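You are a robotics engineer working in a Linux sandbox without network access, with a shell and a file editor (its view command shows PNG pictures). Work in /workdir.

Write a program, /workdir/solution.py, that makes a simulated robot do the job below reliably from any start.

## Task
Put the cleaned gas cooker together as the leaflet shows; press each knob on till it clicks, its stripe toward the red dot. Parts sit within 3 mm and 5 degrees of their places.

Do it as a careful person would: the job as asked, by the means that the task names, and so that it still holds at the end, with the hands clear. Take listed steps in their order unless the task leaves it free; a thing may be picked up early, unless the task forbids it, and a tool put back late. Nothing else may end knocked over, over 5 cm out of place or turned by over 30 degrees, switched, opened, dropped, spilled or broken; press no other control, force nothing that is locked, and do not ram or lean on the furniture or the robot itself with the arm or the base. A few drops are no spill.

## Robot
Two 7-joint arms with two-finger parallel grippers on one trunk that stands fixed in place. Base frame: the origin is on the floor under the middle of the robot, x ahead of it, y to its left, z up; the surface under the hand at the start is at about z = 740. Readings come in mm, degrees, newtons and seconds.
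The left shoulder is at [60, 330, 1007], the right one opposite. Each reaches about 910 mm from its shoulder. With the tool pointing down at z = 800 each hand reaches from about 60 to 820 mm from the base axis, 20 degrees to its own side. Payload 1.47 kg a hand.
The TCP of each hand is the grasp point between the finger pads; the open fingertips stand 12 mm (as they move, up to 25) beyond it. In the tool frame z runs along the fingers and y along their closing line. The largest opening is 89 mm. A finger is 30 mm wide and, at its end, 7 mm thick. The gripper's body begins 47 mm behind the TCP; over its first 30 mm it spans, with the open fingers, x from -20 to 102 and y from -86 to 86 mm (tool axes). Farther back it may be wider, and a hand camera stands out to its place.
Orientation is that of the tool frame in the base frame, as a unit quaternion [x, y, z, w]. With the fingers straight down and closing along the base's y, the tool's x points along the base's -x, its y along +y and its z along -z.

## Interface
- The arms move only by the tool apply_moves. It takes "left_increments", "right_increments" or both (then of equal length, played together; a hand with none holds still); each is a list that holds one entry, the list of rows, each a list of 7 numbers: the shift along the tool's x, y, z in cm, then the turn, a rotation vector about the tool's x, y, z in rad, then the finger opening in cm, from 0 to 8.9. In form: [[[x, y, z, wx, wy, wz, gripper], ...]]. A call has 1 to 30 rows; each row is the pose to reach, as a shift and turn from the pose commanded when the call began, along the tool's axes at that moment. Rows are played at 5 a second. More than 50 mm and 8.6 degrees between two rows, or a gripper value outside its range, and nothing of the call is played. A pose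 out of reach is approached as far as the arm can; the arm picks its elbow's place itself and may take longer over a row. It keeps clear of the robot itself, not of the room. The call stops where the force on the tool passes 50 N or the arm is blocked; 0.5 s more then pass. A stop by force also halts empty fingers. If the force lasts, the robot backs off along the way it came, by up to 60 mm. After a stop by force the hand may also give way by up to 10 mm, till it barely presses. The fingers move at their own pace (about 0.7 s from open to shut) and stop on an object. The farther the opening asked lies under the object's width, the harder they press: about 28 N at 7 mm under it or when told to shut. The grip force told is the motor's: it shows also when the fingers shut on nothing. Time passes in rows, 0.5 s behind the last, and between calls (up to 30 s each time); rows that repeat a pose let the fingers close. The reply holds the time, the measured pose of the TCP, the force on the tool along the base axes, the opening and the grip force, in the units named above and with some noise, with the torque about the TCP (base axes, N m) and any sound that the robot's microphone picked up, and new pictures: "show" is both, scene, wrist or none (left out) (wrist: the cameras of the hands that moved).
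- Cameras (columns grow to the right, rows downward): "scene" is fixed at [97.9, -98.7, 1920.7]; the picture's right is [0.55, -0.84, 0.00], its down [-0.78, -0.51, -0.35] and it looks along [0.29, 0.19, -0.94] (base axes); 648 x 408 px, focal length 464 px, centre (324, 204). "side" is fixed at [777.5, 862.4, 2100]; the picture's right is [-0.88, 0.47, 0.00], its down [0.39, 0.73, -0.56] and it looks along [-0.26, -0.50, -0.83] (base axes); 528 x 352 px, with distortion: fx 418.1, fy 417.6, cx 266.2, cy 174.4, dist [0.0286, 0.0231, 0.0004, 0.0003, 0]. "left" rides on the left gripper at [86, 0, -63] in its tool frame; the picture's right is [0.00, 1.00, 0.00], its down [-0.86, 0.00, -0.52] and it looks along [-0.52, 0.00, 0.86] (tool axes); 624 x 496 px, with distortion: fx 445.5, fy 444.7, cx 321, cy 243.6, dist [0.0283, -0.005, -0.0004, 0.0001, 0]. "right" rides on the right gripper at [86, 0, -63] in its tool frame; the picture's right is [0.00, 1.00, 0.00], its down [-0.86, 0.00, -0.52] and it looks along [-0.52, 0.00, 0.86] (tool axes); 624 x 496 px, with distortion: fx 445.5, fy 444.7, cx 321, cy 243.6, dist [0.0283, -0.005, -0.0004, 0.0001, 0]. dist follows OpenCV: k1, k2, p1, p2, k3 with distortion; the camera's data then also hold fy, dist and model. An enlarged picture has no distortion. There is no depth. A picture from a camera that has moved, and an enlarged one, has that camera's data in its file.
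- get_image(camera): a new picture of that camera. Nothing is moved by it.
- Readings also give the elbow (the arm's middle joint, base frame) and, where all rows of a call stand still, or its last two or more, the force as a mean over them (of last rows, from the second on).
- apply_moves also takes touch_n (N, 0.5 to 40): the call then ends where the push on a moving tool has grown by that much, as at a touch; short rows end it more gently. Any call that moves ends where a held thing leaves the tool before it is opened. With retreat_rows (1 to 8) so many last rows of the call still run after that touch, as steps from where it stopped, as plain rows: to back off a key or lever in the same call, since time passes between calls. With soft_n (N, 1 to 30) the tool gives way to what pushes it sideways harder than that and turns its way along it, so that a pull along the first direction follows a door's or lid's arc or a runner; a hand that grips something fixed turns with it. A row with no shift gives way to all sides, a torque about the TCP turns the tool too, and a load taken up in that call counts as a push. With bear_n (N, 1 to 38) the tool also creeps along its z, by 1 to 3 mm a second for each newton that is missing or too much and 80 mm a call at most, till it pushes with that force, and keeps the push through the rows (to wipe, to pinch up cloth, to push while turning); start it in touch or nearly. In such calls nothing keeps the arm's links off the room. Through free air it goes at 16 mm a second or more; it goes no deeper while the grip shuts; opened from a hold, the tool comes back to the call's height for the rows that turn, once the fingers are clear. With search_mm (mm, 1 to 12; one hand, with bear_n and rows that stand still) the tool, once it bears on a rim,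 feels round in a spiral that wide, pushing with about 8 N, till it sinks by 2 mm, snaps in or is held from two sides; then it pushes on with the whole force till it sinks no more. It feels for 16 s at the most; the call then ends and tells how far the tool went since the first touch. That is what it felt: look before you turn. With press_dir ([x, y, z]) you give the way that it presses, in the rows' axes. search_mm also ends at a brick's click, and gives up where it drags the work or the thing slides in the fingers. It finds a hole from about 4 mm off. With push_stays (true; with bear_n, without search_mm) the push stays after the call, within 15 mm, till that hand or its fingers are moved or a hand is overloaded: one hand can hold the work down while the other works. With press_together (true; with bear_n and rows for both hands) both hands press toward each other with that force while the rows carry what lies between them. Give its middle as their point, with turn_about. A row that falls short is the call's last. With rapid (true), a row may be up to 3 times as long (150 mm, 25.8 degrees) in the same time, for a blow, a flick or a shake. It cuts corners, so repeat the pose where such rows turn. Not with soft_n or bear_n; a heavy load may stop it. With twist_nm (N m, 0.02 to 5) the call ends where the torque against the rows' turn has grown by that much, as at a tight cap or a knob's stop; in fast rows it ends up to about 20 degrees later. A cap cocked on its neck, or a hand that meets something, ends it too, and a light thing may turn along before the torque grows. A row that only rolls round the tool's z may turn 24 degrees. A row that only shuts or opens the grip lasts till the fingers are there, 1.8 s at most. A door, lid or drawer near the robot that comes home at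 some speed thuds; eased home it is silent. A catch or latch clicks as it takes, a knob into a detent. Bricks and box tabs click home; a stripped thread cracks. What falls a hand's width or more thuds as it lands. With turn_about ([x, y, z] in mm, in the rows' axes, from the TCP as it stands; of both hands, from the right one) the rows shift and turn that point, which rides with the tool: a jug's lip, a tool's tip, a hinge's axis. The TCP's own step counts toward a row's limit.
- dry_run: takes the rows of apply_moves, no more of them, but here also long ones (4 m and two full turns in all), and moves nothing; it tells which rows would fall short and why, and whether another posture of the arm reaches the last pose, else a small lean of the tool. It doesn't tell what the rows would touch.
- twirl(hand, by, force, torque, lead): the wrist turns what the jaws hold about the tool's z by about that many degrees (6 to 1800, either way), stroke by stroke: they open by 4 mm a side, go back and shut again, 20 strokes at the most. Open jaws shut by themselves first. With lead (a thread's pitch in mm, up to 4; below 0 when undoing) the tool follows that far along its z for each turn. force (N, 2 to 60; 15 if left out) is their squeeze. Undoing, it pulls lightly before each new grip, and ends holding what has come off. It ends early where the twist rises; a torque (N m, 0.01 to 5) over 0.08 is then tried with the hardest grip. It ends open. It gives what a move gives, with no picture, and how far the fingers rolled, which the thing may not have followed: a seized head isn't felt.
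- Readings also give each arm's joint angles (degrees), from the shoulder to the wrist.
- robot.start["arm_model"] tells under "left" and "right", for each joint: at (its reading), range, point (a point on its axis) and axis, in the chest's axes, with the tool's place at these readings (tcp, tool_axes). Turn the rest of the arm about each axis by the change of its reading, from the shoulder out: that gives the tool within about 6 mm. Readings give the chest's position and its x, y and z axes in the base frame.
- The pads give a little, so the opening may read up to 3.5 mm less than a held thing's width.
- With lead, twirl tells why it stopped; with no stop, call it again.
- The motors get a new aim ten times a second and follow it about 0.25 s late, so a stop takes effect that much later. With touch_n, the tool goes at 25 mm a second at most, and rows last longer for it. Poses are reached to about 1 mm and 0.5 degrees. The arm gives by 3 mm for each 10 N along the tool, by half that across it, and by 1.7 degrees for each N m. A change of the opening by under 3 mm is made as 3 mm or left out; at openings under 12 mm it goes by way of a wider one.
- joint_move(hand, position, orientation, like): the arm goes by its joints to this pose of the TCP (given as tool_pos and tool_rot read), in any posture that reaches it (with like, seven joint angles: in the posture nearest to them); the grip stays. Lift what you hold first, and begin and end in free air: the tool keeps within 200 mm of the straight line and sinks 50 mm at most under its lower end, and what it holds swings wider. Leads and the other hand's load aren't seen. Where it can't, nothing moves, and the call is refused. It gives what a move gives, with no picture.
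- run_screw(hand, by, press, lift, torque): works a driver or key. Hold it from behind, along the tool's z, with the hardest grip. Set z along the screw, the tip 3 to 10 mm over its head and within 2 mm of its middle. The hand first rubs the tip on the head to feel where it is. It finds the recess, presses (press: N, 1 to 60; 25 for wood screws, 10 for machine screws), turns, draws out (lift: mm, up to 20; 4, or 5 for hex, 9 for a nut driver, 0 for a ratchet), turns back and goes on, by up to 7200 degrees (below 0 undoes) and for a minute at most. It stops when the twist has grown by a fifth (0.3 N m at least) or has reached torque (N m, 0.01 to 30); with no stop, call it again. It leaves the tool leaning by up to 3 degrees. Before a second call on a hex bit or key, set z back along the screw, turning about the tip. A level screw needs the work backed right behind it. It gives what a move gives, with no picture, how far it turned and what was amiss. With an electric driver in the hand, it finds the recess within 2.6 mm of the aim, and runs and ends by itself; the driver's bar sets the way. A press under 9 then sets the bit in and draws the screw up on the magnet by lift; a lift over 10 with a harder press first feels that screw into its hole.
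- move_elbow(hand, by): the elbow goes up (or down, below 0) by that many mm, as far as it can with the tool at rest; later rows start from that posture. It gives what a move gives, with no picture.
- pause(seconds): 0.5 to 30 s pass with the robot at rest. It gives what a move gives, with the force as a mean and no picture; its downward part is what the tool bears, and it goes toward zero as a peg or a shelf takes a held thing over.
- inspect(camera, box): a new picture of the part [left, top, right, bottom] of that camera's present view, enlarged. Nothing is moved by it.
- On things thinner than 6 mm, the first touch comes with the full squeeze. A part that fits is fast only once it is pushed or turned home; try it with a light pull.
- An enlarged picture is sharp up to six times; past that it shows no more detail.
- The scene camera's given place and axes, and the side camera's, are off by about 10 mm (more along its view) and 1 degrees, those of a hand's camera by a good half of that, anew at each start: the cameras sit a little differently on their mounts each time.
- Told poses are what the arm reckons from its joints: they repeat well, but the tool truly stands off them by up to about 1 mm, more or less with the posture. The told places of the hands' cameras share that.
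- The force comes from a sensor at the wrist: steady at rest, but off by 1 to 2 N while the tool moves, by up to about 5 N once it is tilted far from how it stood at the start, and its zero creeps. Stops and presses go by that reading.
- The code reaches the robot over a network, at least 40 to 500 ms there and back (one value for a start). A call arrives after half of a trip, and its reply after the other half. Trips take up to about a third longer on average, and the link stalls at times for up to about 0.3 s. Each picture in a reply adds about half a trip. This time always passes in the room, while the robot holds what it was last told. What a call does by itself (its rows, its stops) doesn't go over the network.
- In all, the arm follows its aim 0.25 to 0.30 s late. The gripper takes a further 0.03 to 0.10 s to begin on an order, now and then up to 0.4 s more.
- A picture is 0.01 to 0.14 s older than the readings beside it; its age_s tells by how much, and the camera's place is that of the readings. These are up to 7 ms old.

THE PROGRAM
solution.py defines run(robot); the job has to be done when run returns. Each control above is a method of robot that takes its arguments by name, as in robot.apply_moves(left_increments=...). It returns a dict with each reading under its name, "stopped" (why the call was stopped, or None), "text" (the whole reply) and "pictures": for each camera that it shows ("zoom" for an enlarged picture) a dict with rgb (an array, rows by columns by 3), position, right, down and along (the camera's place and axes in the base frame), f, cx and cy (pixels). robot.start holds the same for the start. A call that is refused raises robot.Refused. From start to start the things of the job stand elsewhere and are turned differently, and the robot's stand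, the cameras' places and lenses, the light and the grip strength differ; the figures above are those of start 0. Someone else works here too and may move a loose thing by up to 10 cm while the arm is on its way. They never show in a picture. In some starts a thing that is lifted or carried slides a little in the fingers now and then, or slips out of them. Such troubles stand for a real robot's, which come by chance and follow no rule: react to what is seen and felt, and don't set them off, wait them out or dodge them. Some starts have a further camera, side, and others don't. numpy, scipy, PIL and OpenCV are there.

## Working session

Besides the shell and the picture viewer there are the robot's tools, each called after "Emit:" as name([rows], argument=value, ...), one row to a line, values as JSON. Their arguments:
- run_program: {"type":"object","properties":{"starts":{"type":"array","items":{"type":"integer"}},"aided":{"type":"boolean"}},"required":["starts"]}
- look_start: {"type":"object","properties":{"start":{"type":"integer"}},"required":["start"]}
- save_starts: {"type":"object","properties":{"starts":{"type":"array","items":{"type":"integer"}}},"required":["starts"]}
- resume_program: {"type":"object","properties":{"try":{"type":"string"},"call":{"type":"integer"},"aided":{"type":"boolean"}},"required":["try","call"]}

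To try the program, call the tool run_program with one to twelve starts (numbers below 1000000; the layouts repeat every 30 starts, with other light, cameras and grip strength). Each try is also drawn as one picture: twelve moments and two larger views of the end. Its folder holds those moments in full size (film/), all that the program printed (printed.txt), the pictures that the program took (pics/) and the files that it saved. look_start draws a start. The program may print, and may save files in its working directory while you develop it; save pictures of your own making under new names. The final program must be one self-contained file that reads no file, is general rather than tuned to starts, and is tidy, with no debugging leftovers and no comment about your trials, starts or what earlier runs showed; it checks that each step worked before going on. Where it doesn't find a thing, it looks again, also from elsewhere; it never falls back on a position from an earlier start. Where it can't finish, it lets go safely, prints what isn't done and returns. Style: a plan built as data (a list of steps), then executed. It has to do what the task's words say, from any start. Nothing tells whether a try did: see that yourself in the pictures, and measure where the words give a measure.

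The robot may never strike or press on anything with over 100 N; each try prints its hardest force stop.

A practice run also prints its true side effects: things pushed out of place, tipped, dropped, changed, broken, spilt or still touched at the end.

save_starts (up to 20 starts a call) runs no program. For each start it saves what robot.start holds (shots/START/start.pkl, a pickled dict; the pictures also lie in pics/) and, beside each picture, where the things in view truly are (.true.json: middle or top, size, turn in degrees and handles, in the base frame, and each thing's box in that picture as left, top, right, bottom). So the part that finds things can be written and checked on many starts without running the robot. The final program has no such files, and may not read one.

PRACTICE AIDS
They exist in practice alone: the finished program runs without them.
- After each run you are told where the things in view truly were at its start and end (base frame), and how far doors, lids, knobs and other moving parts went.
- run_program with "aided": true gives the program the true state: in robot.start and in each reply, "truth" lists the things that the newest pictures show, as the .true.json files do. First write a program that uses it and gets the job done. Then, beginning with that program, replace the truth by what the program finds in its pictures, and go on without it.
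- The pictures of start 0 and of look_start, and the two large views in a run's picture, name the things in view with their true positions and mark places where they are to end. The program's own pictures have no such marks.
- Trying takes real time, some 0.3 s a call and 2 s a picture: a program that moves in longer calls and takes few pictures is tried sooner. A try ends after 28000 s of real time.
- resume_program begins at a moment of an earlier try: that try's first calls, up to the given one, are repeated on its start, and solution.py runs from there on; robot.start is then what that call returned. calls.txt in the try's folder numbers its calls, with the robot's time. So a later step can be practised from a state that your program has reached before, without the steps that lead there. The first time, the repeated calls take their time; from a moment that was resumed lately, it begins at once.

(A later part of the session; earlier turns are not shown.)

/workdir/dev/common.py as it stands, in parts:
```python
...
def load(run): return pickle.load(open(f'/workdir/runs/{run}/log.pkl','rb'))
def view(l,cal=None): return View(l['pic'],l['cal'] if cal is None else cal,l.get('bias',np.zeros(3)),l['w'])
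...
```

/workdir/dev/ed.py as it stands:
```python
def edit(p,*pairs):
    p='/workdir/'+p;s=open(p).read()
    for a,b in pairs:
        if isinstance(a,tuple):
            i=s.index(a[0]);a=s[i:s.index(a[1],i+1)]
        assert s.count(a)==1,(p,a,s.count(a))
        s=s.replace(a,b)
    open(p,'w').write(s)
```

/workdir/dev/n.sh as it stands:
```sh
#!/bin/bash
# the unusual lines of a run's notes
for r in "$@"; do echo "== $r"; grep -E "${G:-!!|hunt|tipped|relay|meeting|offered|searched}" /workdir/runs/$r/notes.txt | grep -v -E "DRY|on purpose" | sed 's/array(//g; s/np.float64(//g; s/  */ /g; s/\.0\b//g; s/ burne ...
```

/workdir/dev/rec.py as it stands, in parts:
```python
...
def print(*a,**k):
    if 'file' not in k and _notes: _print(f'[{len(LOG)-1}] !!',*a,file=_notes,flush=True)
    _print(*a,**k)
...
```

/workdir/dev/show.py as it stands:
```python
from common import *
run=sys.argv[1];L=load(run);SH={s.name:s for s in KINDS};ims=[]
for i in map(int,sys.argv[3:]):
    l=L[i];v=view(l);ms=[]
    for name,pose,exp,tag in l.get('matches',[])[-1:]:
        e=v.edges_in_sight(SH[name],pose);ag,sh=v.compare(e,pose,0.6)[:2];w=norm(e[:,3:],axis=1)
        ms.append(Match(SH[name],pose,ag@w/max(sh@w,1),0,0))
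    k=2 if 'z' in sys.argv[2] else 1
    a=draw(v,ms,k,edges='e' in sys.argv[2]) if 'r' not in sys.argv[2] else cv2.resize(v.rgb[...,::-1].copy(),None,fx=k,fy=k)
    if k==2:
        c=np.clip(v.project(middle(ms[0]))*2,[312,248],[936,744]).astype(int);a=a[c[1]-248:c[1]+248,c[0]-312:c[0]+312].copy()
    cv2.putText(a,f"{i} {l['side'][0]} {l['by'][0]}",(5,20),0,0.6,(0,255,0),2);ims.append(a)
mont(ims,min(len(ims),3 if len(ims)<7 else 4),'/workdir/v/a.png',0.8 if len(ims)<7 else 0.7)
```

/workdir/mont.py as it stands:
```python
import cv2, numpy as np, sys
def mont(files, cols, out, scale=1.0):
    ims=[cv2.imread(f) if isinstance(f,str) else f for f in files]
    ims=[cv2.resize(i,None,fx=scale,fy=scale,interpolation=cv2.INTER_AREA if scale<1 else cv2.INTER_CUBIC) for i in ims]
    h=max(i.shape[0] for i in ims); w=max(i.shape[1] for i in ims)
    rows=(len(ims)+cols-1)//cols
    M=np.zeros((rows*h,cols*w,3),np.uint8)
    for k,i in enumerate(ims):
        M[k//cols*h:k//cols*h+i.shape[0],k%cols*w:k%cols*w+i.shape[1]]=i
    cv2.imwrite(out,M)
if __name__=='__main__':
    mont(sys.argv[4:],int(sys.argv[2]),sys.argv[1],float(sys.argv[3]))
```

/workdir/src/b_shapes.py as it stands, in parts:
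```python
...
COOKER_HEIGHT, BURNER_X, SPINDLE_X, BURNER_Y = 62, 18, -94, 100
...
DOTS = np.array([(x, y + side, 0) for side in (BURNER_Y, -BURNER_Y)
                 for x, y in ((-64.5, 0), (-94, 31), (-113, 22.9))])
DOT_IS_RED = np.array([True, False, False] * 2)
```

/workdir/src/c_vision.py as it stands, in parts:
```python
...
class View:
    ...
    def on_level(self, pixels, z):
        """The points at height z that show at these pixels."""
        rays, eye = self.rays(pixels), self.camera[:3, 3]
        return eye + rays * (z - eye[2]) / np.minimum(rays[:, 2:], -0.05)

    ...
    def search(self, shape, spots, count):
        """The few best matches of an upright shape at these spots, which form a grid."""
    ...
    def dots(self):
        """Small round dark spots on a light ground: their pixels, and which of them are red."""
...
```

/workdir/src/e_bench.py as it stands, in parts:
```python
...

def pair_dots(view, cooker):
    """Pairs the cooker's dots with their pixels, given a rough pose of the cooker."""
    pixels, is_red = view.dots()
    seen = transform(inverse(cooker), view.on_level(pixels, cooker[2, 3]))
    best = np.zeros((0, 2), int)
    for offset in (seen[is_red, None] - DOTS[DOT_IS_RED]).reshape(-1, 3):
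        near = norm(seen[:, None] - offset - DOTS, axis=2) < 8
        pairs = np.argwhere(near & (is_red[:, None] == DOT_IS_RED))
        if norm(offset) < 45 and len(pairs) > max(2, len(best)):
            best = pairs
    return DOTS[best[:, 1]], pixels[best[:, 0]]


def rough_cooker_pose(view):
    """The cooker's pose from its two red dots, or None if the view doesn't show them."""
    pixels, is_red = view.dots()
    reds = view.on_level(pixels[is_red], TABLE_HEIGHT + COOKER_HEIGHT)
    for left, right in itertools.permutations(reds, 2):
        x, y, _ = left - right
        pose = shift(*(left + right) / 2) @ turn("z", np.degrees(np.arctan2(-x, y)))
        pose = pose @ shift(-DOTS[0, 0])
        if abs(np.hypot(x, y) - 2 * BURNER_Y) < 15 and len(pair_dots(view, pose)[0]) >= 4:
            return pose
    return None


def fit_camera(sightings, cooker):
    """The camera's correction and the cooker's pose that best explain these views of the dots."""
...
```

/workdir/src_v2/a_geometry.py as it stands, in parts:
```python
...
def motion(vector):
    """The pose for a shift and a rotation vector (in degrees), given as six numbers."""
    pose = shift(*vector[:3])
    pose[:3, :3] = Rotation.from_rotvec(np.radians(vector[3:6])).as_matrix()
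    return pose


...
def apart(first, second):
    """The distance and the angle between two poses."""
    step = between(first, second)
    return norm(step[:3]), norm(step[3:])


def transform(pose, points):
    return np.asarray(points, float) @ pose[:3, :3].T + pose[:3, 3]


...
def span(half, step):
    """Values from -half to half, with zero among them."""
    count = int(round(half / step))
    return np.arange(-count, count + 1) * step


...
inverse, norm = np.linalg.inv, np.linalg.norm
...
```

```bash
cd /workdir && grep -h "cooker \[" runs/01[2-9]*/notes.txt | sed 's/array(//g; s/  */ /g; s/.*large.: -\?100}//' | sort -u | cut -c1-220 | head -40
```

```text
 [([ -1.4, 6. , -11.5, -0.1, 0.5, 0.2]), [0., 0., 0.]), [ 0.2, 0.7, -0.2])), ([ 0.3, 0.7, -6.5, -0.4, 0.6, -0.2]), [-0.5, 2.1, -1. ]), [-1.8, 1.3, -0.8]))] 16
 [([ 0.5, -0.8, -5.4, 0.4, -0. , -0.5]), [0., 0., 0.]), [ 0.4, -0.6, 0.1])), ([-2.6, -0.9, 2.2, 0.3, -0.6, -0.4]), [ 0.2, -1.7, -0.3]), [ 0.7, -0. , 0.2]))] 16
 [([ 0.5, -2.7, -3.8, 0. , -0.2, -0.1]), [0., 0., 0.]), [ 0.8, -0.6, -0.3])), ([ 2.5, 1.7, -6.4, 0.4, 0.1, -0.3]), [ 1.4, -1.8, 0.3]), [ 1.9, -0.4, 0.8]))] 16
 [([ 1.3, -0.2, -9. , 0. , -0.5, 0.5]), [0., 0., 0.]), [-0.1, -0.5, 0.1])), ([-7.1, 2. , 5.2, -0.5, 0.3, 0. ]), [-1.6, -1. , -0.6]), [-0.7, -0.6, -0.4]))] 14
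 [([ 1.4, -0.2, -8.9, -0. , -0.5, 0.6]), [0., 0., 0.]), [ 0. , -0.3, 0.2])), ([-6.7, 1.6, 5.6, -0.6, 0.2, -0.1]), [-1.9, -1.2, -0.1]), [-1. , -0.6, 0.2]))] 14
 [([ 1.4, -2.4, -2.7, 0.1, 0.4, -0. ]), [0., 0., 0.]), [ 0.6, -0.2, 0.1])), ([-0.2, -1.2, 1. , -0. , 0.6, -0.7]), [ 0.4, -1.1, -0.8]), [-0.1, 0.1, -0.6]))] 16
 [([ 1.5, -4.4, 0.9, -0.5, -0. , -0.1]), [0., 0., 0.]), [-0.5, -0.2, -0.2])), ([-3.5, 6.2, -5.9, 0.4, 0.2, 0.6]), [-1.4, -0.5, -0.9]), [-0.1, -0.9, -0.6]))] 16
 [([ 2.1, 4.3, 4.3, -0. , 0.1, -0.3]), [0., 0., 0.]), [ 0.4, -0.3, -0.1])), ([-2.3, 4.6, 5. , 0.5, 0.3, -0.2]), [ 0.4, -0.7, 0.1]), [0.1, 0.4, 0.1]))] 16
 [([ 2.1, 4.4, 4.8, -0.4, -0.2, 0.1]), [0., 0., 0.]), [0.5, 0.5, 0.1])), ([ 1.5, -5. , -1.8, 0.2, -0.3, 0.2]), [ 1.4, 1. , -0.7]), [ 0. , 0.5, -0.3]))] 16
 [([ 2.3, -6.1, 8.6, -0.3, -0.5, -0.3]), [0., 0., 0.]), [ 0.2, 0.7, -0.2])), ([1.8, 1.9, 2.3, 0.1, 0.3, 0.4]), [0.8, 1.9, 0.4]), [0.6, 0.6, 0.9]))] 16
 [([ 2.6, 1.7, -3. , 0.4, 0.4, 0.7]), [0., 0., 0.]), [ 0.3, -0.7, 0. ])), ([ 1.4, 7. , 6.1, -0.3, -0.2, -0.3]), [-0.3, -1.2, -0.3]), [ 0.3, -0.1, 0.3]))] 16
 [([ 2.8, -1.7, -1.7, -0.4, -0.2, 0.1]), [0., 0., 0.]), [-0.4, 0.5, 0. ])), ([-5.9, 1.1, 9.1, 0.3, 0.4, 0.2]), [-0.9, 1.8, -0.2]), [-0.4, 0.9, 0.2]))] 16
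 [([ 2.8, 1.1, 2.7, 0.5, -0.1, -0.5]), [0., 0., 0.]), [ 0.9, -0.4, -0.1])), ([ 2.1, -2.2, 4.9, 0.6, 0.1, -0.3]), [ 0.8, -2.3, -0.2]), [ 0.4, -0.7, 0.2]))] 16
 [([ 3. , -4.1, -2.6, 0.1, -0.2, -0.1]), [0., 0., 0.]), [ 0.2, -0.5, 0.1])), ([ 0.2, 2.4, 8.1, 0.6, -0.4, 0.1]), [-0.9, -1. , 0.4]), [-0.2, 0.4, 0.6]))] 16
 [([ 4.3, -0. , 3.5, 0.2, 0.2, -0.1]), [0., 0., 0.]), [0.8, 0.5, 0.1])), ([ 1.7, -1.5, 4.4, 0. , -0.2, -0.4]), [ 1.1, 0. , -0.2]), [-0.1, 0.1, -0.1]))] 16
 [([ 4.4, -3.2, 4.2, 0.5, 0. , 0. ]), [0., 0., 0.]), [ 0.3, -0.4, -0.1])), ([ 0.8, 0.9, 1.5, -0.4, -0.2, -0.1]), [-0.5, -2.2, -0.6]), [-0.4, -0.5, -0. ]))] 16
 [([ 5. , 0.3, -5.8, 0.8, -0.5, -1. ]), [0., 0., 0.]), [ 0.4, 0.6, -0.1])), ([-2.9, -2.4, -4.8, -0.2, 0.1, -0.2]), [ 1.3, 1. , -0.4]), [0.5, 0.6, 0.2]))] 16
 [([-0.4, -2.6, 0. , 0.4, -0.1, -0.8]), [0., 0., 0.]), [ 0.8, 0.2, -0.1])), ([ 1.5, 1. , 6.1, -0.1, 0.2, -0.3]), [ 2.4, -0.5, -1.6]), [ 1.1, -0.5, -0.8]))] 14
 [([-0.6, -0.8, 11.3, 0.3, -0.1, 0. ]), [0., 0., 0.]), [ 0.4, -0.4, 0.2])), ([ 1.2, 2.3, -2. , 0.3, 0.2, 0.1]), [ 0.7, -2.4, 0.1]), [ 0.5, -1.1, 0.4]))] 14
 [([-0.7, -1.1, 11.5, 0.3, -0.1, -0.1]), [0., 0., 0.]), [ 0.4, -0.5, -0.1])), ([ 1.1, 2.1, -1.8, 0.2, 0.2, 0. ]), [ 1. , -2.3, -0.6]), [ 0.9, -0.9, -0.2]))] 16
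 [([-1.1, 1.9, -2.1, 0.1, 0.2, -0.2]), [0., 0., 0.]), [ 0.3, -0.2, 0.2])), ([-3.9, 1.4, 8.6, -0.2, 0.1, 0.1]), [ 1.5, -0. , 0.8]), [0.6, 0.3, 1.2]))] 16
 [([-1.6, -3.8, 0.2, -0.1, -0.6, -0.4]), [0., 0., 0.]), [-0.2, 0.3, -0.1])), ([-2.9, -1.4, -3. , 0.7, 0.2, 0. ]), [-0.8, 1.1, -0.2]), [-0.4, 0.1, 0.3]))] 14
 [([-1.6, -3.9, 0.2, -0.1, -0.6, -0.2]), [0., 0., 0.]), [-0.2, 0.5, 0. ])), ([-2.9, -1.2, -3.2, 0.8, 0.2, 0. ]), [-1.3, 1.1, -0.4]), [-0.9, -0. , -0.1]))] 16
 [([-3.3, 4.8, -6.4, 0.1, -0.1, -0. ]), [0., 0., 0.]), [-0.1, -0.7, 0.3])), ([ 1. , -0.3, 9.8, -0.5, 0.4, -0.5]), [-1.2, -2.3, -1.1]), [-0.1, -1.4, -0.6]))] 16
 [([-4.1, -6.2, 1.5, -0. , 0.5, 0. ]), [0., 0., 0.]), [0.6, 0.2, 0. ])), ([ 6.2, 0.3, -12.4, 0.4, -0.3, 0.1]), [ 1.3, -0.5, -0.3]), [0.2, 0.1, 0.1]))] 16
 [([-9.5, 2.2, -9.4, 0.1, 1.2, -0.5]), [0., 0., 0.]), [ 0. , 0.4, -0. ])), ([-4.7, -1.3, -5.2, 0.2, 0.8, 0.3]), [-0.7, 1.6, -0. ]), [-0.4, 0.1, 0.5]))] 16
```

```bash
cd /workdir/dev && python3 - <<'E'
from ed import edit
edit('src/e_bench.py',(('def pair_dots','def rough_cooker_pose'),'''def pair_dots(view, cooker):
    """Pairs the cooker's dots with their pixels, given rough poses of the cooker and the camera."""
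    pixels, is_red = view.dots()
    best, best_score = np.zeros((0, 2), int), 0
    for level in cooker[2, 3] + span(36, 6):
        seen = transform(inverse(cooker), view.on_level(pixels, level)) * (1, 1, 0)
        for offset in (seen[is_red, None] - DOTS[DOT_IS_RED]).reshape(-1, 3):
            nearness = (8 - norm(seen[:, None] - offset - DOTS, axis=2)) * (is_red[:, None] == DOT_IS_RED)
            pairs = np.argwhere((nearness > 0) & (nearness == nearness.max(0)))
            score = nearness[tuple(pairs.T)].sum()
            if norm(offset) < 55 and len(pairs) > 2 and score > best_score:
                best, best_score = pairs, score
    return DOTS[best[:, 1]], pixels[best[:, 0]]


'''),("2 * BURNER_Y) < 15 and","2 * BURNER_Y) < 25 and"))
E
cat > t13.py <<'E'
# calibration under added camera errors
from common import *
import copy
rng=np.random.default_rng(0)
runs=sys.argv[1:] or sorted(os.path.basename(os.path.dirname(p)) for p in glob.glob('/workdir/runs/01[2-9]*/log.pkl'))
for run in runs:
    L=load(run);s=int(run.split('start')[1])
    F=[l for l in L if 'find_cooker' in l['by']];C={sd:[l for l in L if 'calibrate' in l['by'] and l['side']==sd] for sd in ('left','right')}
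    true={l['side']:l['cal'] for l in L}
    del L
    out=[]
    FV=[view(l,np.eye(4)) for l in F];CV={sd:[view(l,np.eye(4)) for l in C[sd]] for sd in C}
    for v in FV+CV['left']+CV['right']:
        d=v.dots();v.dots=(lambda d=d:d);v.told0=v.told.copy()
    for k in range(6):
        err=motion(np.r_[rng.normal(0,7,2),(-1)**k*rng.uniform(15,28),rng.normal(0,.8,3)])
        def prep(v,sd):
            v.told=v.told0@true[sd]@inverse(err);v.camera=v.told.copy();return v
        ck=next((c for c in (rough_cooker_pose(prep(v,'left')) for v in FV) if c is not None),None)
        if ck is None: out.append('NOCOOKER');continue
        for sd in C:
            if not CV[sd]: out.append(str(ck[:2,3].round()));continue
            S=[(prep(v,sd),)+pair_dots(v,ck) for v in CV[sd]]
            try:
                cor,c2=fit_camera(S,ck);d=apart(cor,err);out.append(f'{sum(len(x[1]) for x in S)}:{d[0]:.1f}')
                if sd=='left': ck=c2
            except Trouble as t: out.append('FAIL')
    print(run,*out,flush=True)
E
python3 t13.py
```

```text
012_start2 32:0.1 30:0.3 32:0.1 30:0.3 32:0.1 30:0.3 32:0.1 30:0.3 32:0.1 30:0.3 32:0.1 30:0.3
012_start3 31:2.0 29:0.3 31:2.0 29:0.3 31:2.0 29:0.3 31:2.0 29:0.3 31:2.0 29:0.3 31:2.0 29:0.3
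012_start4 30:0.2 30:0.1 30:0.2 30:0.0 30:0.2 30:0.1 30:0.2 30:0.0 30:0.2 30:0.1 30:0.2 30:0.1
012_start5 33:0.3 30:0.1 33:0.3 30:0.1 33:0.3 30:0.1 33:0.3 30:0.1 33:0.3 30:0.1 33:0.3 30:0.1
012_start6 32:0.1 29:0.3 32:0.1 29:0.3 32:0.1 29:0.3 32:0.1 29:0.3 32:0.1 29:0.3 32:0.1 29:0.3
012_start7 30:0.2 28:0.8 30:0.2 28:0.8 30:0.2 28:0.8 30:0.2 28:0.8 30:0.2 28:0.8 30:0.2 28:0.8
012_start8 30:0.0 30:0.1 30:0.0 30:0.1 30:0.0 30:0.1 30:0.0 30:0.1 30:0.0 30:0.1 30:0.0 30:0.1
012_start9 30:0.1 30:0.0 30:0.1 30:0.0 30:0.1 30:0.0 30:0.1 30:0.0 30:0.1 30:0.0 30:0.1 30:0.0
013_start0 34:0.5 30:0.5 34:0.5 30:0.5 34:0.5 30:0.5 26:0.6 30:0.5 34:0.5 30:0.5 34:0.5 30:0.5
014_start0 34:0.6 30:1.3 34:0.6 30:1.3 34:0.6 30:1.3 34:0.6 30:1.3 34:0.6 30:1.3 34:0.6 30:1.3
014_start1 32:0.2 30:0.5 32:0.2 30:0.5 32:0.2 30:0.5 32:0.2 30:0.5 32:0.2 30:0.5 32:0.2 30:0.5
014_start2 32:0.6 30:0.5 32:0.6 30:0.6 32:0.6 30:0.5 32:0.6 30:0.5 32:0.6 30:0.5 32:0.6 30:0.5
014_start3 31:0.7 29:1.4 31:0.7 29:1.4 31:0.7 29:1.4 31:0.7 29:1.4 31:0.7 29:1.4 31:0.7 29:1.4
015_start1 32:0.2 30:0.7 32:0.2 30:0.8 32:0.2 30:0.7 32:0.2 30:0.7 32:0.2 30:0.7 32:0.2 30:0.7
015_start2 32:0.1 30:0.8 32:0.1 30:0.8 32:0.1 30:0.8 32:0.1 30:0.8 32:0.1 30:0.8 32:0.1 30:0.8
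016_start10 32:1.2 30:0.8 32:1.2 30:0.8 32:1.2 30:0.8 32:1.2 30:0.8 32:1.2 30:0.8 32:1.2 30:0.8
016_start11 31:0.6 29:0.1 31:0.6 29:0.1 31:0.6 29:0.1 31:0.6 29:0.1 31:0.6 29:0.0 31:0.6 28:0.1
016_start4 30:0.0 30:0.8 30:0.0 30:0.8 30:0.0 30:0.8 30:0.0 30:0.8 30:0.0 30:0.8 30:0.0 30:0.8
016_start5 33:0.1 29:0.3 33:0.1 29:0.3 33:0.1 29:0.3 33:0.1 28:0.3 33:0.1 29:0.3 33:0.1 29:0.3
016_start6 32:1.0 30:0.8 32:1.0 30:0.8 32:1.0 30:0.8 32:1.0 30:0.8 32:1.0 30:0.8 32:1.0 30:0.8
016_start7 30:0.4 29:0.6 30:0.4 29:0.6 30:0.4 29:0.6 30:0.4 29:0.6 30:0.4 29:0.6 30:0.4 29:0.6
016_start8 30:0.5 30:0.8 30:0.5 30:0.8 30:0.5 30:0.8 30:0.5 30:0.8 30:0.5 30:0.8 30:0.5 30:0.8
016_start9 30:0.6 30:0.6 30:0.6 30:0.6 30:0.6 30:0.6 30:0.6 30:0.6 30:0.6 30:0.6 30:0.6 30:0.6
017_start12 33:0.3 30:0.7 33:0.3 30:0.7 33:0.3 30:0.7 33:0.3 30:0.7 33:0.3 30:0.7 33:0.3 30:0.7
017_start13 35:0.4 30:0.5 35:0.4 30:0.5 35:0.4 30:0.6 35:0.4 30:0.5 35:0.4 30:0.5 35:0.4 30:0.5
017_start14 31:0.3 29:0.9 31:0.3 29:1.0 31:0.3 29:1.0 31:0.3 29:1.0 31:0.3 29:1.0 31:0.3 29:1.0
017_start15 34:0.3 30:1.4 34:0.3 30:1.4 34:0.3 30:1.4 34:0.3 30:1.4 34:0.3 30:1.4 34:0.3 30:1.4
019_start16 32:0.1 29:0.4 32:0.1 29:0.4 32:0.1 27:0.4 32:0.1 29:0.4 32:0.1 29:0.4 32:0.1 29:0.4
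019_start17 32:0.2 30:0.1 32:0.2 30:0.1 32:0.2 30:0.1 32:0.2 30:0.1 32:0.2 30:0.1 32:0.2 30:0.1
019_start18 [510.  59.] [510.  59.] [498.  60.] [498.  60.] NOCOOKER [488.  51.] [488.  51.] NOCOOKER [505.  66.] [505.  66.]
019_start19 30:0.3 30:0.7 30:0.3 30:0.7 30:0.3 30:0.7 30:0.3 30:0.7 30:0.3 30:0.7 30:0.3 30:0.7
019_start39 30:0.6 30:1.0 30:0.6 30:1.0 30:0.6 30:1.0 30:0.6 30:1.0 30:0.6 30:1.0 30:0.6 30:1.0
019_start42 35:0.3 29:1.2 35:0.3 29:1.2 35:0.3 29:1.2 35:0.3 29:1.2 35:0.3 29:1.2 35:0.3 29:1.2
019_start43 34:0.7 30:0.4 34:0.7 30:0.4 34:0.7 30:0.3 34:0.7 30:0.4 34:0.7 30:0.3 34:0.7 30:0.4
019_start45 33:0.0 30:1.0 33:0.0 30:1.0 33:0.0 30:1.0 32:0.0 30:1.0 33:0.0 30:1.0 33:0.0 30:1.0
```

```bash
cd /workdir && G="crown|^\[[0-9]+\] (lowered|in|gripped|searched)" W=230 dev/n.sh 019_start39 | sed -n 1,60p | grep -n -A22 -m1 "direct large crown"; echo; G="cap|DROP|gripped|lowered" W=230 dev/n.sh 019_start16 | grep -A45 -m1 "direct large cap"
```

```text
14:[39] direct large crown left [599.6 400.2 740.5] 0
15-[40] see large crown share 0.86 seen 1.00 [ 1.2 0.4 0. 0. 0. -0.1]
16-[41] see large crown share 0.86 seen 1.00 [-0.1 -0. 0. 0. 0. 0. ]
17-[41] gripped 58.8 [-0.4 0.5 -0.8 -0.4 0.1 0.1]
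18-[42] held large crown share 0.78 seen 0.84 [-0.1 0. -0.2 -0.6 -0.1 0.1]
19-[42] lowered [ 0.2 0.3 2.6 -0. -0.2 0.2] [0, 0.8, 0.5]
20-[42] in [ 0.2 0.3 2.6 -0. -0.2 0.2] None
21-[43] seat0 large crown share 0.52 seen 1.00 [0.2 0. 0. 0. 0. 1.1]
22-[43] seat1 large crown share 0.86 seen 1.00 [0.1 0.8 1.4 3. 3.4 0.2]
23-[43] !! large crown: it may not sit right
24-[45] hunt large crown [523.4 49.8 770.5] scan [[524. 49. 832.] l5 e0.67] truth [[523, 49, 832]]
25-[48] hunt large crown [523.9 49. 832.2] examine [[524. 49. 832.] l5 e0.82] truth [[523, 49, 832]]
26-[48] direct large crown left [523.8 50.1 819.2] 0
27-[49] see large crown share 0.81 seen 1.00 [-0.3 0.1 -0. -0. 0. 0. ]
28-[50] see large crown share 0.83 seen 1.00 [ 0.6 0.1 0. 0. -0. -0.1]
29-[50] gripped 58.8 [-0. 0.4 0.1 -0.1 0.1 -0.2]
30-[51] held large crown share 0.77 seen 0.83 [-0.8 0. -0.5 -0.6 0.4 -0.3]
31-[51] lowered [ 0.8 0.4 3. 0.1 0.1 -0.3] [-0.3, 1.5, 0]
32-[51] in [ 0.8 0.4 3. 0.1 0.1 -0.3] None
33-[52] seat0 large crown share 0.51 seen 1.00 [-0. 0.6 0. 0. 0. 1.7]
34-[52] seat1 large crown share 0.88 seen 1.00 [-0.2 1.3 1.4 2.9 3.6 -0.4]
35-[52] !! large crown: it may not sit right
36-[54] hunt large crown [523.9 49.5 770.5] scan [[524. 49. 833.] l5 e0.66] truth [[524, 49, 832]]

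[52] direct large cap left [689. 489.8 740.1] 8.000000000000027
[53] see large cap share 0.71 seen 1.00 [1.3 0.2 0. 0. 0. 0. ]
[54] see large cap share 0.73 seen 1.00 [-0.1 -0.2 0. 0. 0. 0. ]
[54] gripped 58.8 [ 0.9 -0.4 -1.1 0. -0. -0.2]
[54] !! large cap: stopped in row 5 (left hand): the held thing left the tool; the commanded pose is now the measured one
[54] DROP large cap [688.1 445.4 783.8]
[56] hunt large cap [688.1 445.4 770.1] scan [[689. 492. 748.] l0 e0.57] truth [[690, 492, 748]]
[59] hunt large cap [689.4 492. 748.3] examine [[689. 492. 747.] l1 e0.52] truth [[690, 492, 748]]
[59] direct large cap left [689.2 492.3 739.4] 8.000000000000027
[60] see large cap share 0.70 seen 1.00 [-0.1 0.1 0. 0. 0. 0. ]
[61] see large cap share 0.73 seen 1.00 [-0.1 -0. -0. 0. 0. 0. ]
[61] gripped 58.8 [ 0.3 0.1 0. -0.1 -0.2 -0.1]
[61] !! large cap: stopped in row 5 (left hand): the held thing left the tool; the commanded pose is now the measured one
[61] DROP large cap [687.6 454.5 783.8]
[63] hunt large cap [687.6 454.5 770.1] scan [[688. 495. 749.] l2 e0.52] truth [[689, 494, 748]]
[66] hunt large cap [688.4 494.5 748.5] examine [[688. 495. 747.] l1 e0.53] truth [[689, 494, 748]]
[66] direct large cap left [688.1 494.7 739.5] 8.000000000000027
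[67] see large cap share 0.68 seen 1.00 [-0.1 -0.1 -0. 0. -0. 0. ]
[68] see large cap share 0.69 seen 1.00 [ 0.3 0.1 0. 0. -0. 0. ]
[68] gripped 58.8 [-0.8 -0. 0.4 0.3 0.3 -0.4]
[68] !! large cap: stopped in row 5 (left hand): the held thing left the tool; the commanded pose is now the measured one
[68] DROP large cap [684.9 452.6 784.1]
[70] hunt large cap [684.9 452.6 770.1] scan [[691. 493. 749.] l1 e0.56] truth [[691, 492, 748]]
[73] hunt large cap [690.8 492.9 748.9] examine [[691. 493. 747.] l0 e0.55] truth [[691, 492, 748]]
[73] direct large cap left [690.9 492.8 739.5] 8.000000000000027
[74] see large cap share 0.71 seen 1.00 [ 0.1 -0. 0. 0. 0. -0. ]
[75] see large cap share 0.72 seen 1.00 [-0.2 0.2 0. 0. 0. -0. ]
[75] gripped 58.5 [-0.5 -0. 0.1 0.2 0.2 -0. ]
[75] !! large cap: stopped in row 6 (left hand): the held thing left the tool; the commanded pose is now the measured one
[75] DROP large cap [685.4 420.2 784.7]
[77] hunt large cap [685.4 420.2 770.1] scan [[681. 495. 748.] l1 e0.58] truth [[682, 495, 748]]
[80] hunt large cap [681.5 495.1 748.1] examine [[682. 495. 747.] l1 e0.52] truth [[682, 495, 748]]
[80] direct large cap left [681.5 495.2 739.6] 8.000000000000027
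[81] see large cap share 0.70 seen 1.00 [-0.5 0.3 -0. 0. -0. 0. ]
[82] see large cap share 0.69 seen 1.00 [ 0.1 -0. 0. 0. -0. 0. ]
[82] gripped 58.8 [ 0.3 0.4 -0.4 0.1 -0.1 -0. ]
[83] held large cap share 0.75 seen 0.80 [ 0. 0.1 -0.2 0.1 -0.3 0.1]
[83] lowered [ 0.1 -0.2 -0.5 -0.1 0.1 0.1] [-0.5, 0.2, -1.2]
[84] seat0 large cap share 0.61 seen 1.00 [ 0.3 -0.2 0. 0. 0. -0. ]
[84] seat1 large cap share 0.66 seen 1.00 [ 0.1 0.1 -1.1 1.5 0.1 -0. ]
[86] gripped 8.1 [ 0.1 0.1 0.1 0. -0.2 0.2]
[87] lowered [-0.2 -0.1 0.6 0. 0.2 0.4] [-0.2, 0.1, -2.9]
[90] gripped 8.1 [-0.6 0.2 -0.7 0. -0.4 0. ]
[91] lowered [-0.6 0.1 0.3 0.2 0.3 -0.4] [-0.7, 0.9, -2.3]
[94] gripped 46.6 [ 0.2 -0.6 -0.5 -0.1 -0.1 0.1]
[95] lowered [-0.1 0.7 0.3 -0.2 0.2 0. ] [-0.2, 0.6, 0]
```

```bash
cd /workdir && sed 's/array(//g; s/  */ /g' runs/019_start39/notes.txt | cut -c1-170 | sed -n '1,32p;58,80p'; cd dev; python3 show.py 019_start39 z 33 34 42 43 52 61
```

```text
[23] cooker [505.2 149.6 802.5] -0.05 {'small': 100, 'large': -100} [([ 2.6, 1.7, -3. , 0.4, 0.4, 0.7]), [0., 0., 0.]), [ 0.3, -0.7, 0. ])), ([ 1.4, 7. , 6.1, -0.3, -0.2,
[23] direct small drip bowl left [340. 474. 740.5] 37.00000000000003
[24] see small drip bowl share 0.88 seen 0.88 [0.5 0.3 0. 0. 0. 0. ]
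[25] see small drip bowl share 0.87 seen 0.84 [ 0.1 -0.1 0. 0. 0. 0. ]
[25] gripped 5.6 [ 0.4 0.4 -0.2 -0. -0. 0.2]
[26] held small drip bowl share 0.82 seen 0.81 [-0.3 -0.3 -0.2 -0.2 -0.5 0.2]
[26] lowered [ 0.3 -0. 0.2 -0.2 -0.1 0. ] [-0.1, 1.3, 0.5]
[26] in [ 0.3 -0. 0.2 -0.2 -0.1 0. ] None
[27] seat0 small drip bowl share 0.69 seen 0.88 [ 0.3 0.1 0. 0. 0. -0. ]
[27] seat1 small drip bowl share 0.70 seen 0.88 [ 0.1 -0.3 -0.4 -0.1 -0.1 -0. ]
[27] direct large drip bowl left [ 360.7 -150.5 740.5] 37.00000000000003
[28] see large drip bowl share 0.79 seen 0.89 [-0.1 0.9 0. 0. 0. 0. ]
[29] see large drip bowl share 0.78 seen 0.87 [-0.3 -0.2 0. 0. 0. 0. ]
[29] gripped 5.3 [ 0.1 0.4 -0.1 0.2 -0.1 0.4]
[30] held large drip bowl share 0.78 seen 0.83 [-0.9 0. -0.4 0.3 -0.3 -0.1]
[30] lowered [ 1.4 0.1 -0.1 0.3 0.1 0.4] [-0.2, 1.1, 0.4]
[30] in [ 1.4 0.1 -0.1 0.3 0.1 0.4] None
[31] seat0 large drip bowl share 0.67 seen 0.89 [ 0.6 -0.5 0. 0. 0. -0. ]
[31] seat1 large drip bowl share 0.68 seen 0.89 [ 0.6 -0.6 -0. -0.2 -0.1 0. ]
[31] direct mixing tube right [275.7 -51.9 740.5] 0.0
[32] see mixing tube share 0.78 seen 1.00 [0.8 0.5 0. 0. 0. 0. ]
[33] see mixing tube share 0.81 seen 1.00 [ 0.1 -0.3 0. 0. 0. 0. ]
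[33] gripped 19.6 [-0.6 -0.5 0.1 0. 0.4 0.1]
[34] held mixing tube share 0.76 seen 0.61 [-0.9 -0.2 -0.6 0.4 0.6 0.1]
[34] lowered [ 0.4 0.7 -0. 0.1 -0.1 -0.1] [-0.3, 0.0, 0.7]
[34] in [ 0.4 0.7 -0. 0.1 -0.1 -0.1] None
[35] seat0 mixing tube share 0.75 seen 1.00 [0.4 0.6 0. 0. 0. 0. ]
[35] seat1 mixing tube share 0.76 seen 1.00 [ 0. 0.8 -0.4 0.3 0.2 0. ]
[35] direct mixing tube left [392. 611. 740.5] 0.0
[36] see mixing tube share 0.73 seen 1.00 [ 0.5 0.5 0. 0. 0. -0. ]
[37] see mixing tube share 0.77 seen 1.00 [ 0.1 0. 0. 0. 0. -0. ]
[37] gripped 19.9 [-0.3 -0.7 -0.5 -0. 0.3 -0. ]
[52] seat1 large burner crown share 0.88 seen 1.00 [-0.2 1.3 1.4 2.9 3.6 -0.4]
[52] !! large burner crown: it may not sit right
[54] hunt large burner crown [523.9 49.5 770.5] scan ['[524. 49. 833.] l5 e0.66'] truth [[524.0, 49.0, 832.0]]
[57] hunt large burner crown [524.2 49.3 832.8] examine ['[524. 49. 832.] l5 e0.81'] truth [[524.0, 49.0, 832.0]]
[57] direct large burner crown left [523.8 50.3 819. ] 0.0
[58] see large burner crown share 0.82 seen 1.00 [ 0. 0.3 -0. -0. 0. 0. ]
[59] see large burner crown share 0.86 seen 1.00 [-0.3 -0.1 -0. 0. -0. -0.1]
[59] gripped 58.8 [ 0.1 0.2 0.4 -0.1 0.3 -0.4]
[60] held large burner crown share 0.76 seen 0.82 [-0.4 0.1 -0.3 -0.5 0.2 -0.3]
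[60] lowered [ 0.2 -0.3 0.1 -0.2 0. 0.1] [-0.5, 0.9, 0.1]
[60] in [ 0.2 -0.3 0.1 -0.2 0. 0.1] None
[61] seat0 large burner crown share 0.86 seen 1.00 [ 0.5 0.3 0. 0. 0. -0.2]
[61] seat1 large burner crown share 0.87 seen 1.00 [ 0. 0.3 -0.7 -0.1 -0. -0.2]
[61] direct small burner crown right [ 382.7 -410.7 740.5] 23.999999999999975
[62] see small burner crown share 0.94 seen 1.00 [-1. 0.1 0. 0. 0. 0.1]
[63] see small burner crown share 0.90 seen 1.00 [ 0.1 -0.2 0. 0. 0. -0. ]
[63] gripped 50.7 [ 0.3 -0.6 0.5 0. 0.1 -0.1]
[64] held small burner crown share 0.87 seen 0.87 [ 0.1 -0.2 -0.5 0.2 -0.1 0. ]
[64] lowered [-0. -0.1 0.1 0.1 -0. 0. ] [-1.4, 0.1, 0.3]
[64] in [-0. -0.1 0.1 0.1 -0. 0. ] None
[65] seat0 small burner crown share 0.82 seen 1.00 [ 0.5 -0.2 0. 0. 0. 0.3]
[65] seat1 small burner crown share 0.82 seen 1.00 [ 0.4 0.1 -0.4 0.5 -0.1 0.2]
[65] direct small burner cap left [ 353.4 -259.1 740.5] 0.0
```

View /workdir/v/a.png

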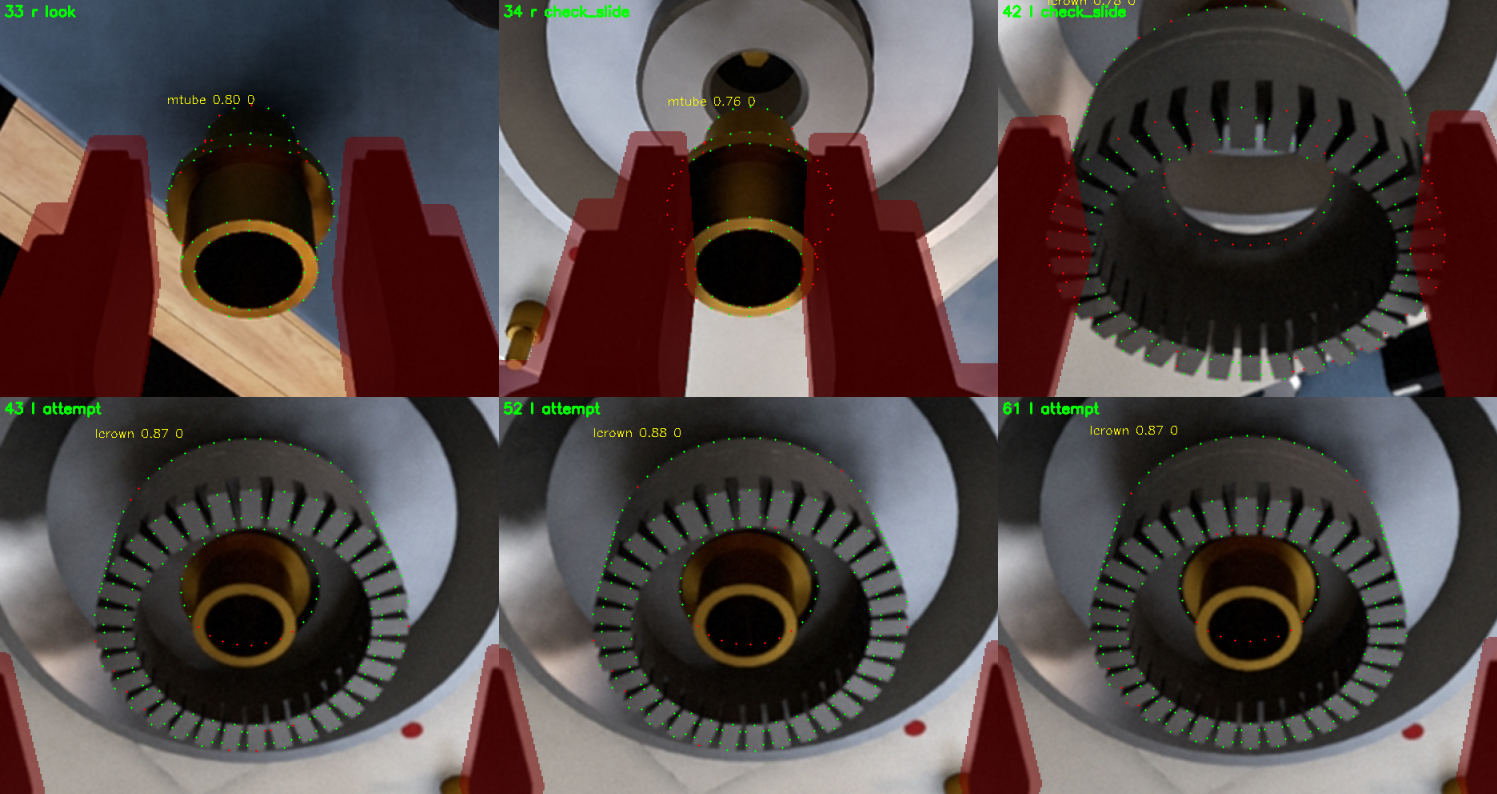

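```bash
cd /workdir && cat > dev/t14.py <<'E'
import glob,re,sys,collections,numpy as np
np.set_printoptions(precision=1,suppress=True,linewidth=220)
D=collections.defaultdict(list)
def vec(s): return np.array(re.findall(r'\[([^\]]*)\]',s)[1].split(),float)
for f in sorted(glob.glob('/workdir/runs/0*/notes.txt')):
    if int(f.split('/')[3][:3])<int(sys.argv[1]): continue
    name=None;low=None;inn=None
    for l in open(f):
        if '] held ' in l: name=re.search(r'held (.*) share',l)[1].split()[-1]
        if '] lowered ' in l: low=vec(l)
        if '] in ' in l: inn=vec(l)
        if '] seat1 ' in l and low is not None:
            s=vec(l);D[name].append((np.hypot(*low[:2]),low[2],inn[2] if inn is not None else low[2],np.hypot(*s[:2]),s[2],np.hypot(*s[3:5]),abs(s[5]),float(re.search(r'share (\S+)',l)[1])));low=inn=None
for k,v in D.items():
    v=np.array(v);print(k,len(v))
    for i,n in enumerate(['low xy','low z','in z','seat xy','seat z','seat tilt','seat turn','share']):
        x=np.sort(v[:,i]);print('  ',n.ljust(10),x[:3].round(2).tolist(),round(np.median(x),2),x[-6:].round(2).tolist())
E
python3 dev/t14.py 14
```

```text
bowl 48
   low xy     [0.1, 0.2, 0.2] 0.5 [0.9, 0.9, 0.92, 1.25, 1.32, 1.4]
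   low z      [-0.6, -0.5, -0.4] 0.1 [0.4, 0.4, 0.4, 0.4, 0.5, 0.8]
   in z       [-0.6, -0.5, -0.4] 0.1 [0.4, 0.4, 0.4, 0.4, 0.5, 0.8]
   seat xy    [0.14, 0.2, 0.2] 0.78 [1.14, 1.14, 1.2, 1.21, 1.28, 1.32]
   seat z     [-1.1, -0.7, -0.7] -0.3 [-0.0, 0.0, 0.1, 0.3, 0.6, 0.8]
   seat tilt  [0.0, 0.0, 0.0] 0.14 [0.22, 0.22, 0.22, 0.22, 0.3, 0.41]
   seat turn  [0.0, 0.0, 0.0] 0.0 [0.0, 0.0, 0.0, 0.0, 0.0, 0.0]
   share      [0.67, 0.68, 0.69] 0.74 [0.78, 0.78, 0.78, 0.78, 0.79, 0.79]
tube 47
   low xy     [0.0, 0.1, 0.2] 0.61 [0.94, 0.98, 0.98, 1.17, 1.17, 1.2]
   low z      [-1.8, -0.4, -0.4] 0.1 [0.3, 0.4, 0.6, 0.7, 3.4, 11.9]
   in z       [-1.8, -1.4, -0.4] 0.0 [0.3, 0.3, 0.4, 0.6, 0.7, 3.4]
   seat xy    [0.1, 0.1, 0.14] 0.58 [0.92, 1.0, 1.04, 1.14, 1.22, 1.3]
   seat z     [-1.3, -1.3, -1.1] -0.5 [-0.3, -0.2, -0.1, -0.1, 0.0, 0.2]
   seat tilt  [0.1, 0.14, 0.22] 0.45 [0.81, 0.82, 0.82, 0.92, 0.95, 1.12]
   seat turn  [0.0, 0.0, 0.0] 0.0 [0.0, 0.0, 0.0, 0.0, 0.0, 0.0]
   share      [0.66, 0.67, 0.69] 0.73 [0.8, 0.8, 0.83, 0.86, 0.88, 0.92]
crown 48
   low xy     [0.1, 0.1, 0.1] 0.42 [0.82, 0.86, 0.89, 0.89, 0.92, 1.12]
   low z      [-0.8, -0.7, -0.7] 0.1 [2.8, 3.0, 3.0, 3.1, 4.3, 5.9]
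   in z       [-0.8, -0.7, -0.7] 0.1 [2.7, 2.8, 3.0, 3.0, 3.1, 4.3]
   seat xy    [0.0, 0.0, 0.0] 0.41 [0.82, 0.92, 1.12, 1.3, 1.32, 2.33]
   seat z     [-1.0, -1.0, -0.9] -0.4 [0.0, 0.0, 0.1, 0.2, 1.4, 1.4]
   seat tilt  [0.0, 0.0, 0.0] 0.14 [0.92, 0.92, 0.95, 1.61, 4.53, 4.62]
   seat turn  [0.0, 0.0, 0.0] 0.2 [0.5, 0.7, 0.7, 1.2, 3.1, 9.0]
   share      [0.81, 0.82, 0.82] 0.88 [0.9, 0.9, 0.9, 0.9, 0.91, 0.92]
cap 46
   low xy     [0.1, 0.1, 0.2] 0.54 [0.86, 0.89, 0.9, 1.08, 1.14, 1.2]
   low z      [-0.8, -0.5, -0.2] 1.6 [2.6, 2.7, 2.8, 2.8, 2.9, 3.0]
   in z       [-0.8, -0.5, -0.2] 1.5 [2.6, 2.7, 2.8, 2.8, 2.9, 3.0]
   seat xy    [0.1, 0.1, 0.1] 0.47 [1.1, 1.1, 1.17, 1.21, 1.25, 1.84]
   seat z     [-2.4, -1.3, -1.2] -0.7 [-0.1, -0.1, -0.1, -0.0, 0.3, 0.8]
   seat tilt  [0.0, 0.1, 0.14] 0.68 [2.08, 2.16, 2.21, 2.31, 3.12, 4.27]
   seat turn  [0.0, 0.0, 0.0] 0.0 [0.0, 0.0, 0.0, 0.0, 0.0, 0.0]
   share      [0.55, 0.58, 0.59] 0.7 [0.76, 0.76, 0.76, 0.76, 0.78, 0.78]
support 49
   low xy     [0.1, 0.2, 0.2] 0.5 [0.73, 0.73, 0.76, 0.92, 1.03, 1.2]
   low z      [-0.7, -0.4, -0.4] 0.1 [0.4, 0.5, 0.5, 0.6, 0.8, 1.7]
   in z       [-0.7, -0.4, -0.4] 0.0 [0.4, 0.4, 0.5, 0.5, 0.6, 0.8]
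   seat xy    [0.1, 0.2, 0.2] 0.81 [1.32, 1.36, 1.46, 1.6, 1.61, 1.62]
   seat z     [-2.4, -2.3, -2.0] -1.3 [-0.8, -0.8, -0.7, -0.7, -0.6, -0.3]
   seat tilt  [0.1, 0.1, 0.1] 0.32 [0.5, 0.51, 0.54, 0.54, 0.71, 0.71]
   seat turn  [0.0, 0.0, 0.0] 0.2 [0.4, 0.4, 0.4, 0.4, 0.5, 0.7]
   share      [0.6, 0.61, 0.62] 0.68 [0.71, 0.72, 0.72, 0.73, 0.73, 0.74]
ring 45
   low xy     [0.1, 0.1, 0.1] 0.41 [0.82, 0.85, 0.86, 0.89, 0.9, 0.99]
   low z      [-0.6, -0.5, -0.4] 0.1 [0.5, 0.5, 0.5, 0.5, 6.1, 7.2]
   in z       [-1.5, -0.7, -0.6] 0.0 [0.4, 0.5, 0.5, 0.5, 0.5, 0.5]
   seat xy    [0.14, 0.2, 0.22] 0.5 [0.94, 0.95, 0.95, 1.02, 1.1, 1.14]
   seat z     [-0.5, -0.5, -0.4] -0.1 [0.2, 0.2, 0.3, 0.3, 0.5, 0.5]
   seat tilt  [0.0, 0.1, 0.1] 0.36 [0.54, 0.7, 0.72, 0.86, 1.06, 1.28]
   seat turn  [0.0, 0.0, 0.0] 0.0 [0.0, 0.0, 0.0, 0.0, 0.0, 0.0]
   share      [0.54, 0.57, 0.58] 0.66 [0.71, 0.72, 0.74, 0.74, 0.76, 0.79]
knob 47
   low xy     [0.0, 0.1, 0.14] 0.36 [0.63, 0.64, 0.71, 0.73, 0.76, 0.81]
   low z      [0.0, 0.2, 0.4] 0.9 [1.2, 1.3, 1.4, 6.0, 6.3, 7.1]
   in z       [-5.3, -1.5, -1.4] -0.5 [-0.2, -0.2, -0.2, -0.1, 0.0, 0.0]
   seat xy    [0.0, 0.1, 0.1] 0.41 [0.73, 0.81, 0.91, 1.26, 1.4, 1.46]
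   seat z     [-1.1, -1.0, -1.0] -0.5 [-0.2, -0.2, -0.2, -0.1, 0.1, 0.1]
   seat tilt  [0.3, 0.6, 0.67] 1.1 [1.39, 1.43, 1.53, 1.57, 1.58, 2.22]
   seat turn  [0.0, 0.1, 0.1] 0.6 [1.3, 1.4, 1.4, 1.4, 1.6, 4.1]
   share      [0.59, 0.62, 0.63] 0.68 [0.72, 0.72, 0.74, 0.75, 0.78, 0.81]
```

```bash
cd /workdir && cat >> dev/t14.py <<'E'
R=dict(bowl=57,tube=13.5,crown=28,cap=28,support=107,ring=24,knob=18)
for k,v in D.items():
    v=np.array(v);r=np.sort(v[:,4]+R[k]*np.sin(np.radians(v[:,5])));print('rise',k,r[:2],np.median(r).round(1),r[-6:])
E
python3 dev/t14.py 14 | grep rise; for r in runs/01[2-9]*; do n=$(grep -c "on purpose" $r/notes.txt); [ $n = 0 ] && echo "$r $(grep -E 'left the tool|slipped' $r/notes.txt | sed -E 's/.*!! ([^:]*): stopped in row ([0-9]+) \(([lr]).*/\1\/\3\2/; s/.*!! ([^:]*): it has.*/\1\/x/; s/ burner / /; s/ drip / /' | tr '\n' ',')"; done; cd dev; python3 show.py 019_start16 r 54 61 68 75 82 83
```

```text
rise bowl [-0.8 -0.6] -0.2 [0.2 0.2 0.2 0.5 0.8 1. ]
rise tube [-1.2 -1.2] -0.4 [-0.1 -0.  -0.   0.   0.   0.4]
rise crown [-1.  -0.9] -0.2 [0.2 0.2 0.2 0.3 3.6 3.7]
rise cap [-1.3 -1.1] -0.2 [0.4 0.4 0.7 0.8 1.2 2.9]
rise support [-1.3 -1.3] -0.7 [-0.3 -0.3 -0.2 -0.2  0.   0.1]
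rise ring [-0.3 -0.3] 0.1 [0.3 0.4 0.4 0.7 0.9 1. ]
rise knob [-1.  -0.7] -0.1 [0.1 0.2 0.2 0.2 0.4 0.4]
runs/013_start0 small cap/r10,large cap/l29,
runs/014_start0 small cap/r15,large cap/l15,
runs/014_start1 
runs/014_start2 
runs/014_start3 large crown/l10,small cap/l5,
runs/016_start10 
runs/016_start11 mixing tube/l9,large crown/l9,large crown/l12,knob ring/r3,
runs/016_start4 
runs/016_start5 pan support/l6,
runs/016_start6 small bowl/l18,
runs/016_start7 
runs/016_start8 pan support/l5,
runs/016_start9 
runs/018_start15 
runs/019_start16 large cap/l5,large cap/l5,large cap/l5,large cap/l6,
runs/019_start17 large crown/l5,
runs/019_start18 
runs/019_start19 
runs/019_start39 
runs/019_start42 knob ring/l8,
runs/019_start43 
runs/019_start45 grep: runs/012_start2/notes.txt: No such file or directory
bash: [: =: unary operator expected
grep: runs/012_start3/notes.txt: No such file or directory
bash: [: =: unary operator expected
grep: runs/012_start4/notes.txt: No such file or directory
bash: [: =: unary operator expected
grep: runs/012_start5/notes.txt: No such file or directory
bash: [: =: unary operator expected
grep: runs/012_start6/notes.txt: No such file or directory
bash: [: =: unary operator expected
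grep: runs/012_start7/notes.txt: No such file or directory
bash: [: =: unary operator expected
grep: runs/012_start8/notes.txt: No such file or directory
bash: [: =: unary operator expected
grep: runs/012_start9/notes.txt: No such file or directory
bash: [: =: unary operator expected
```

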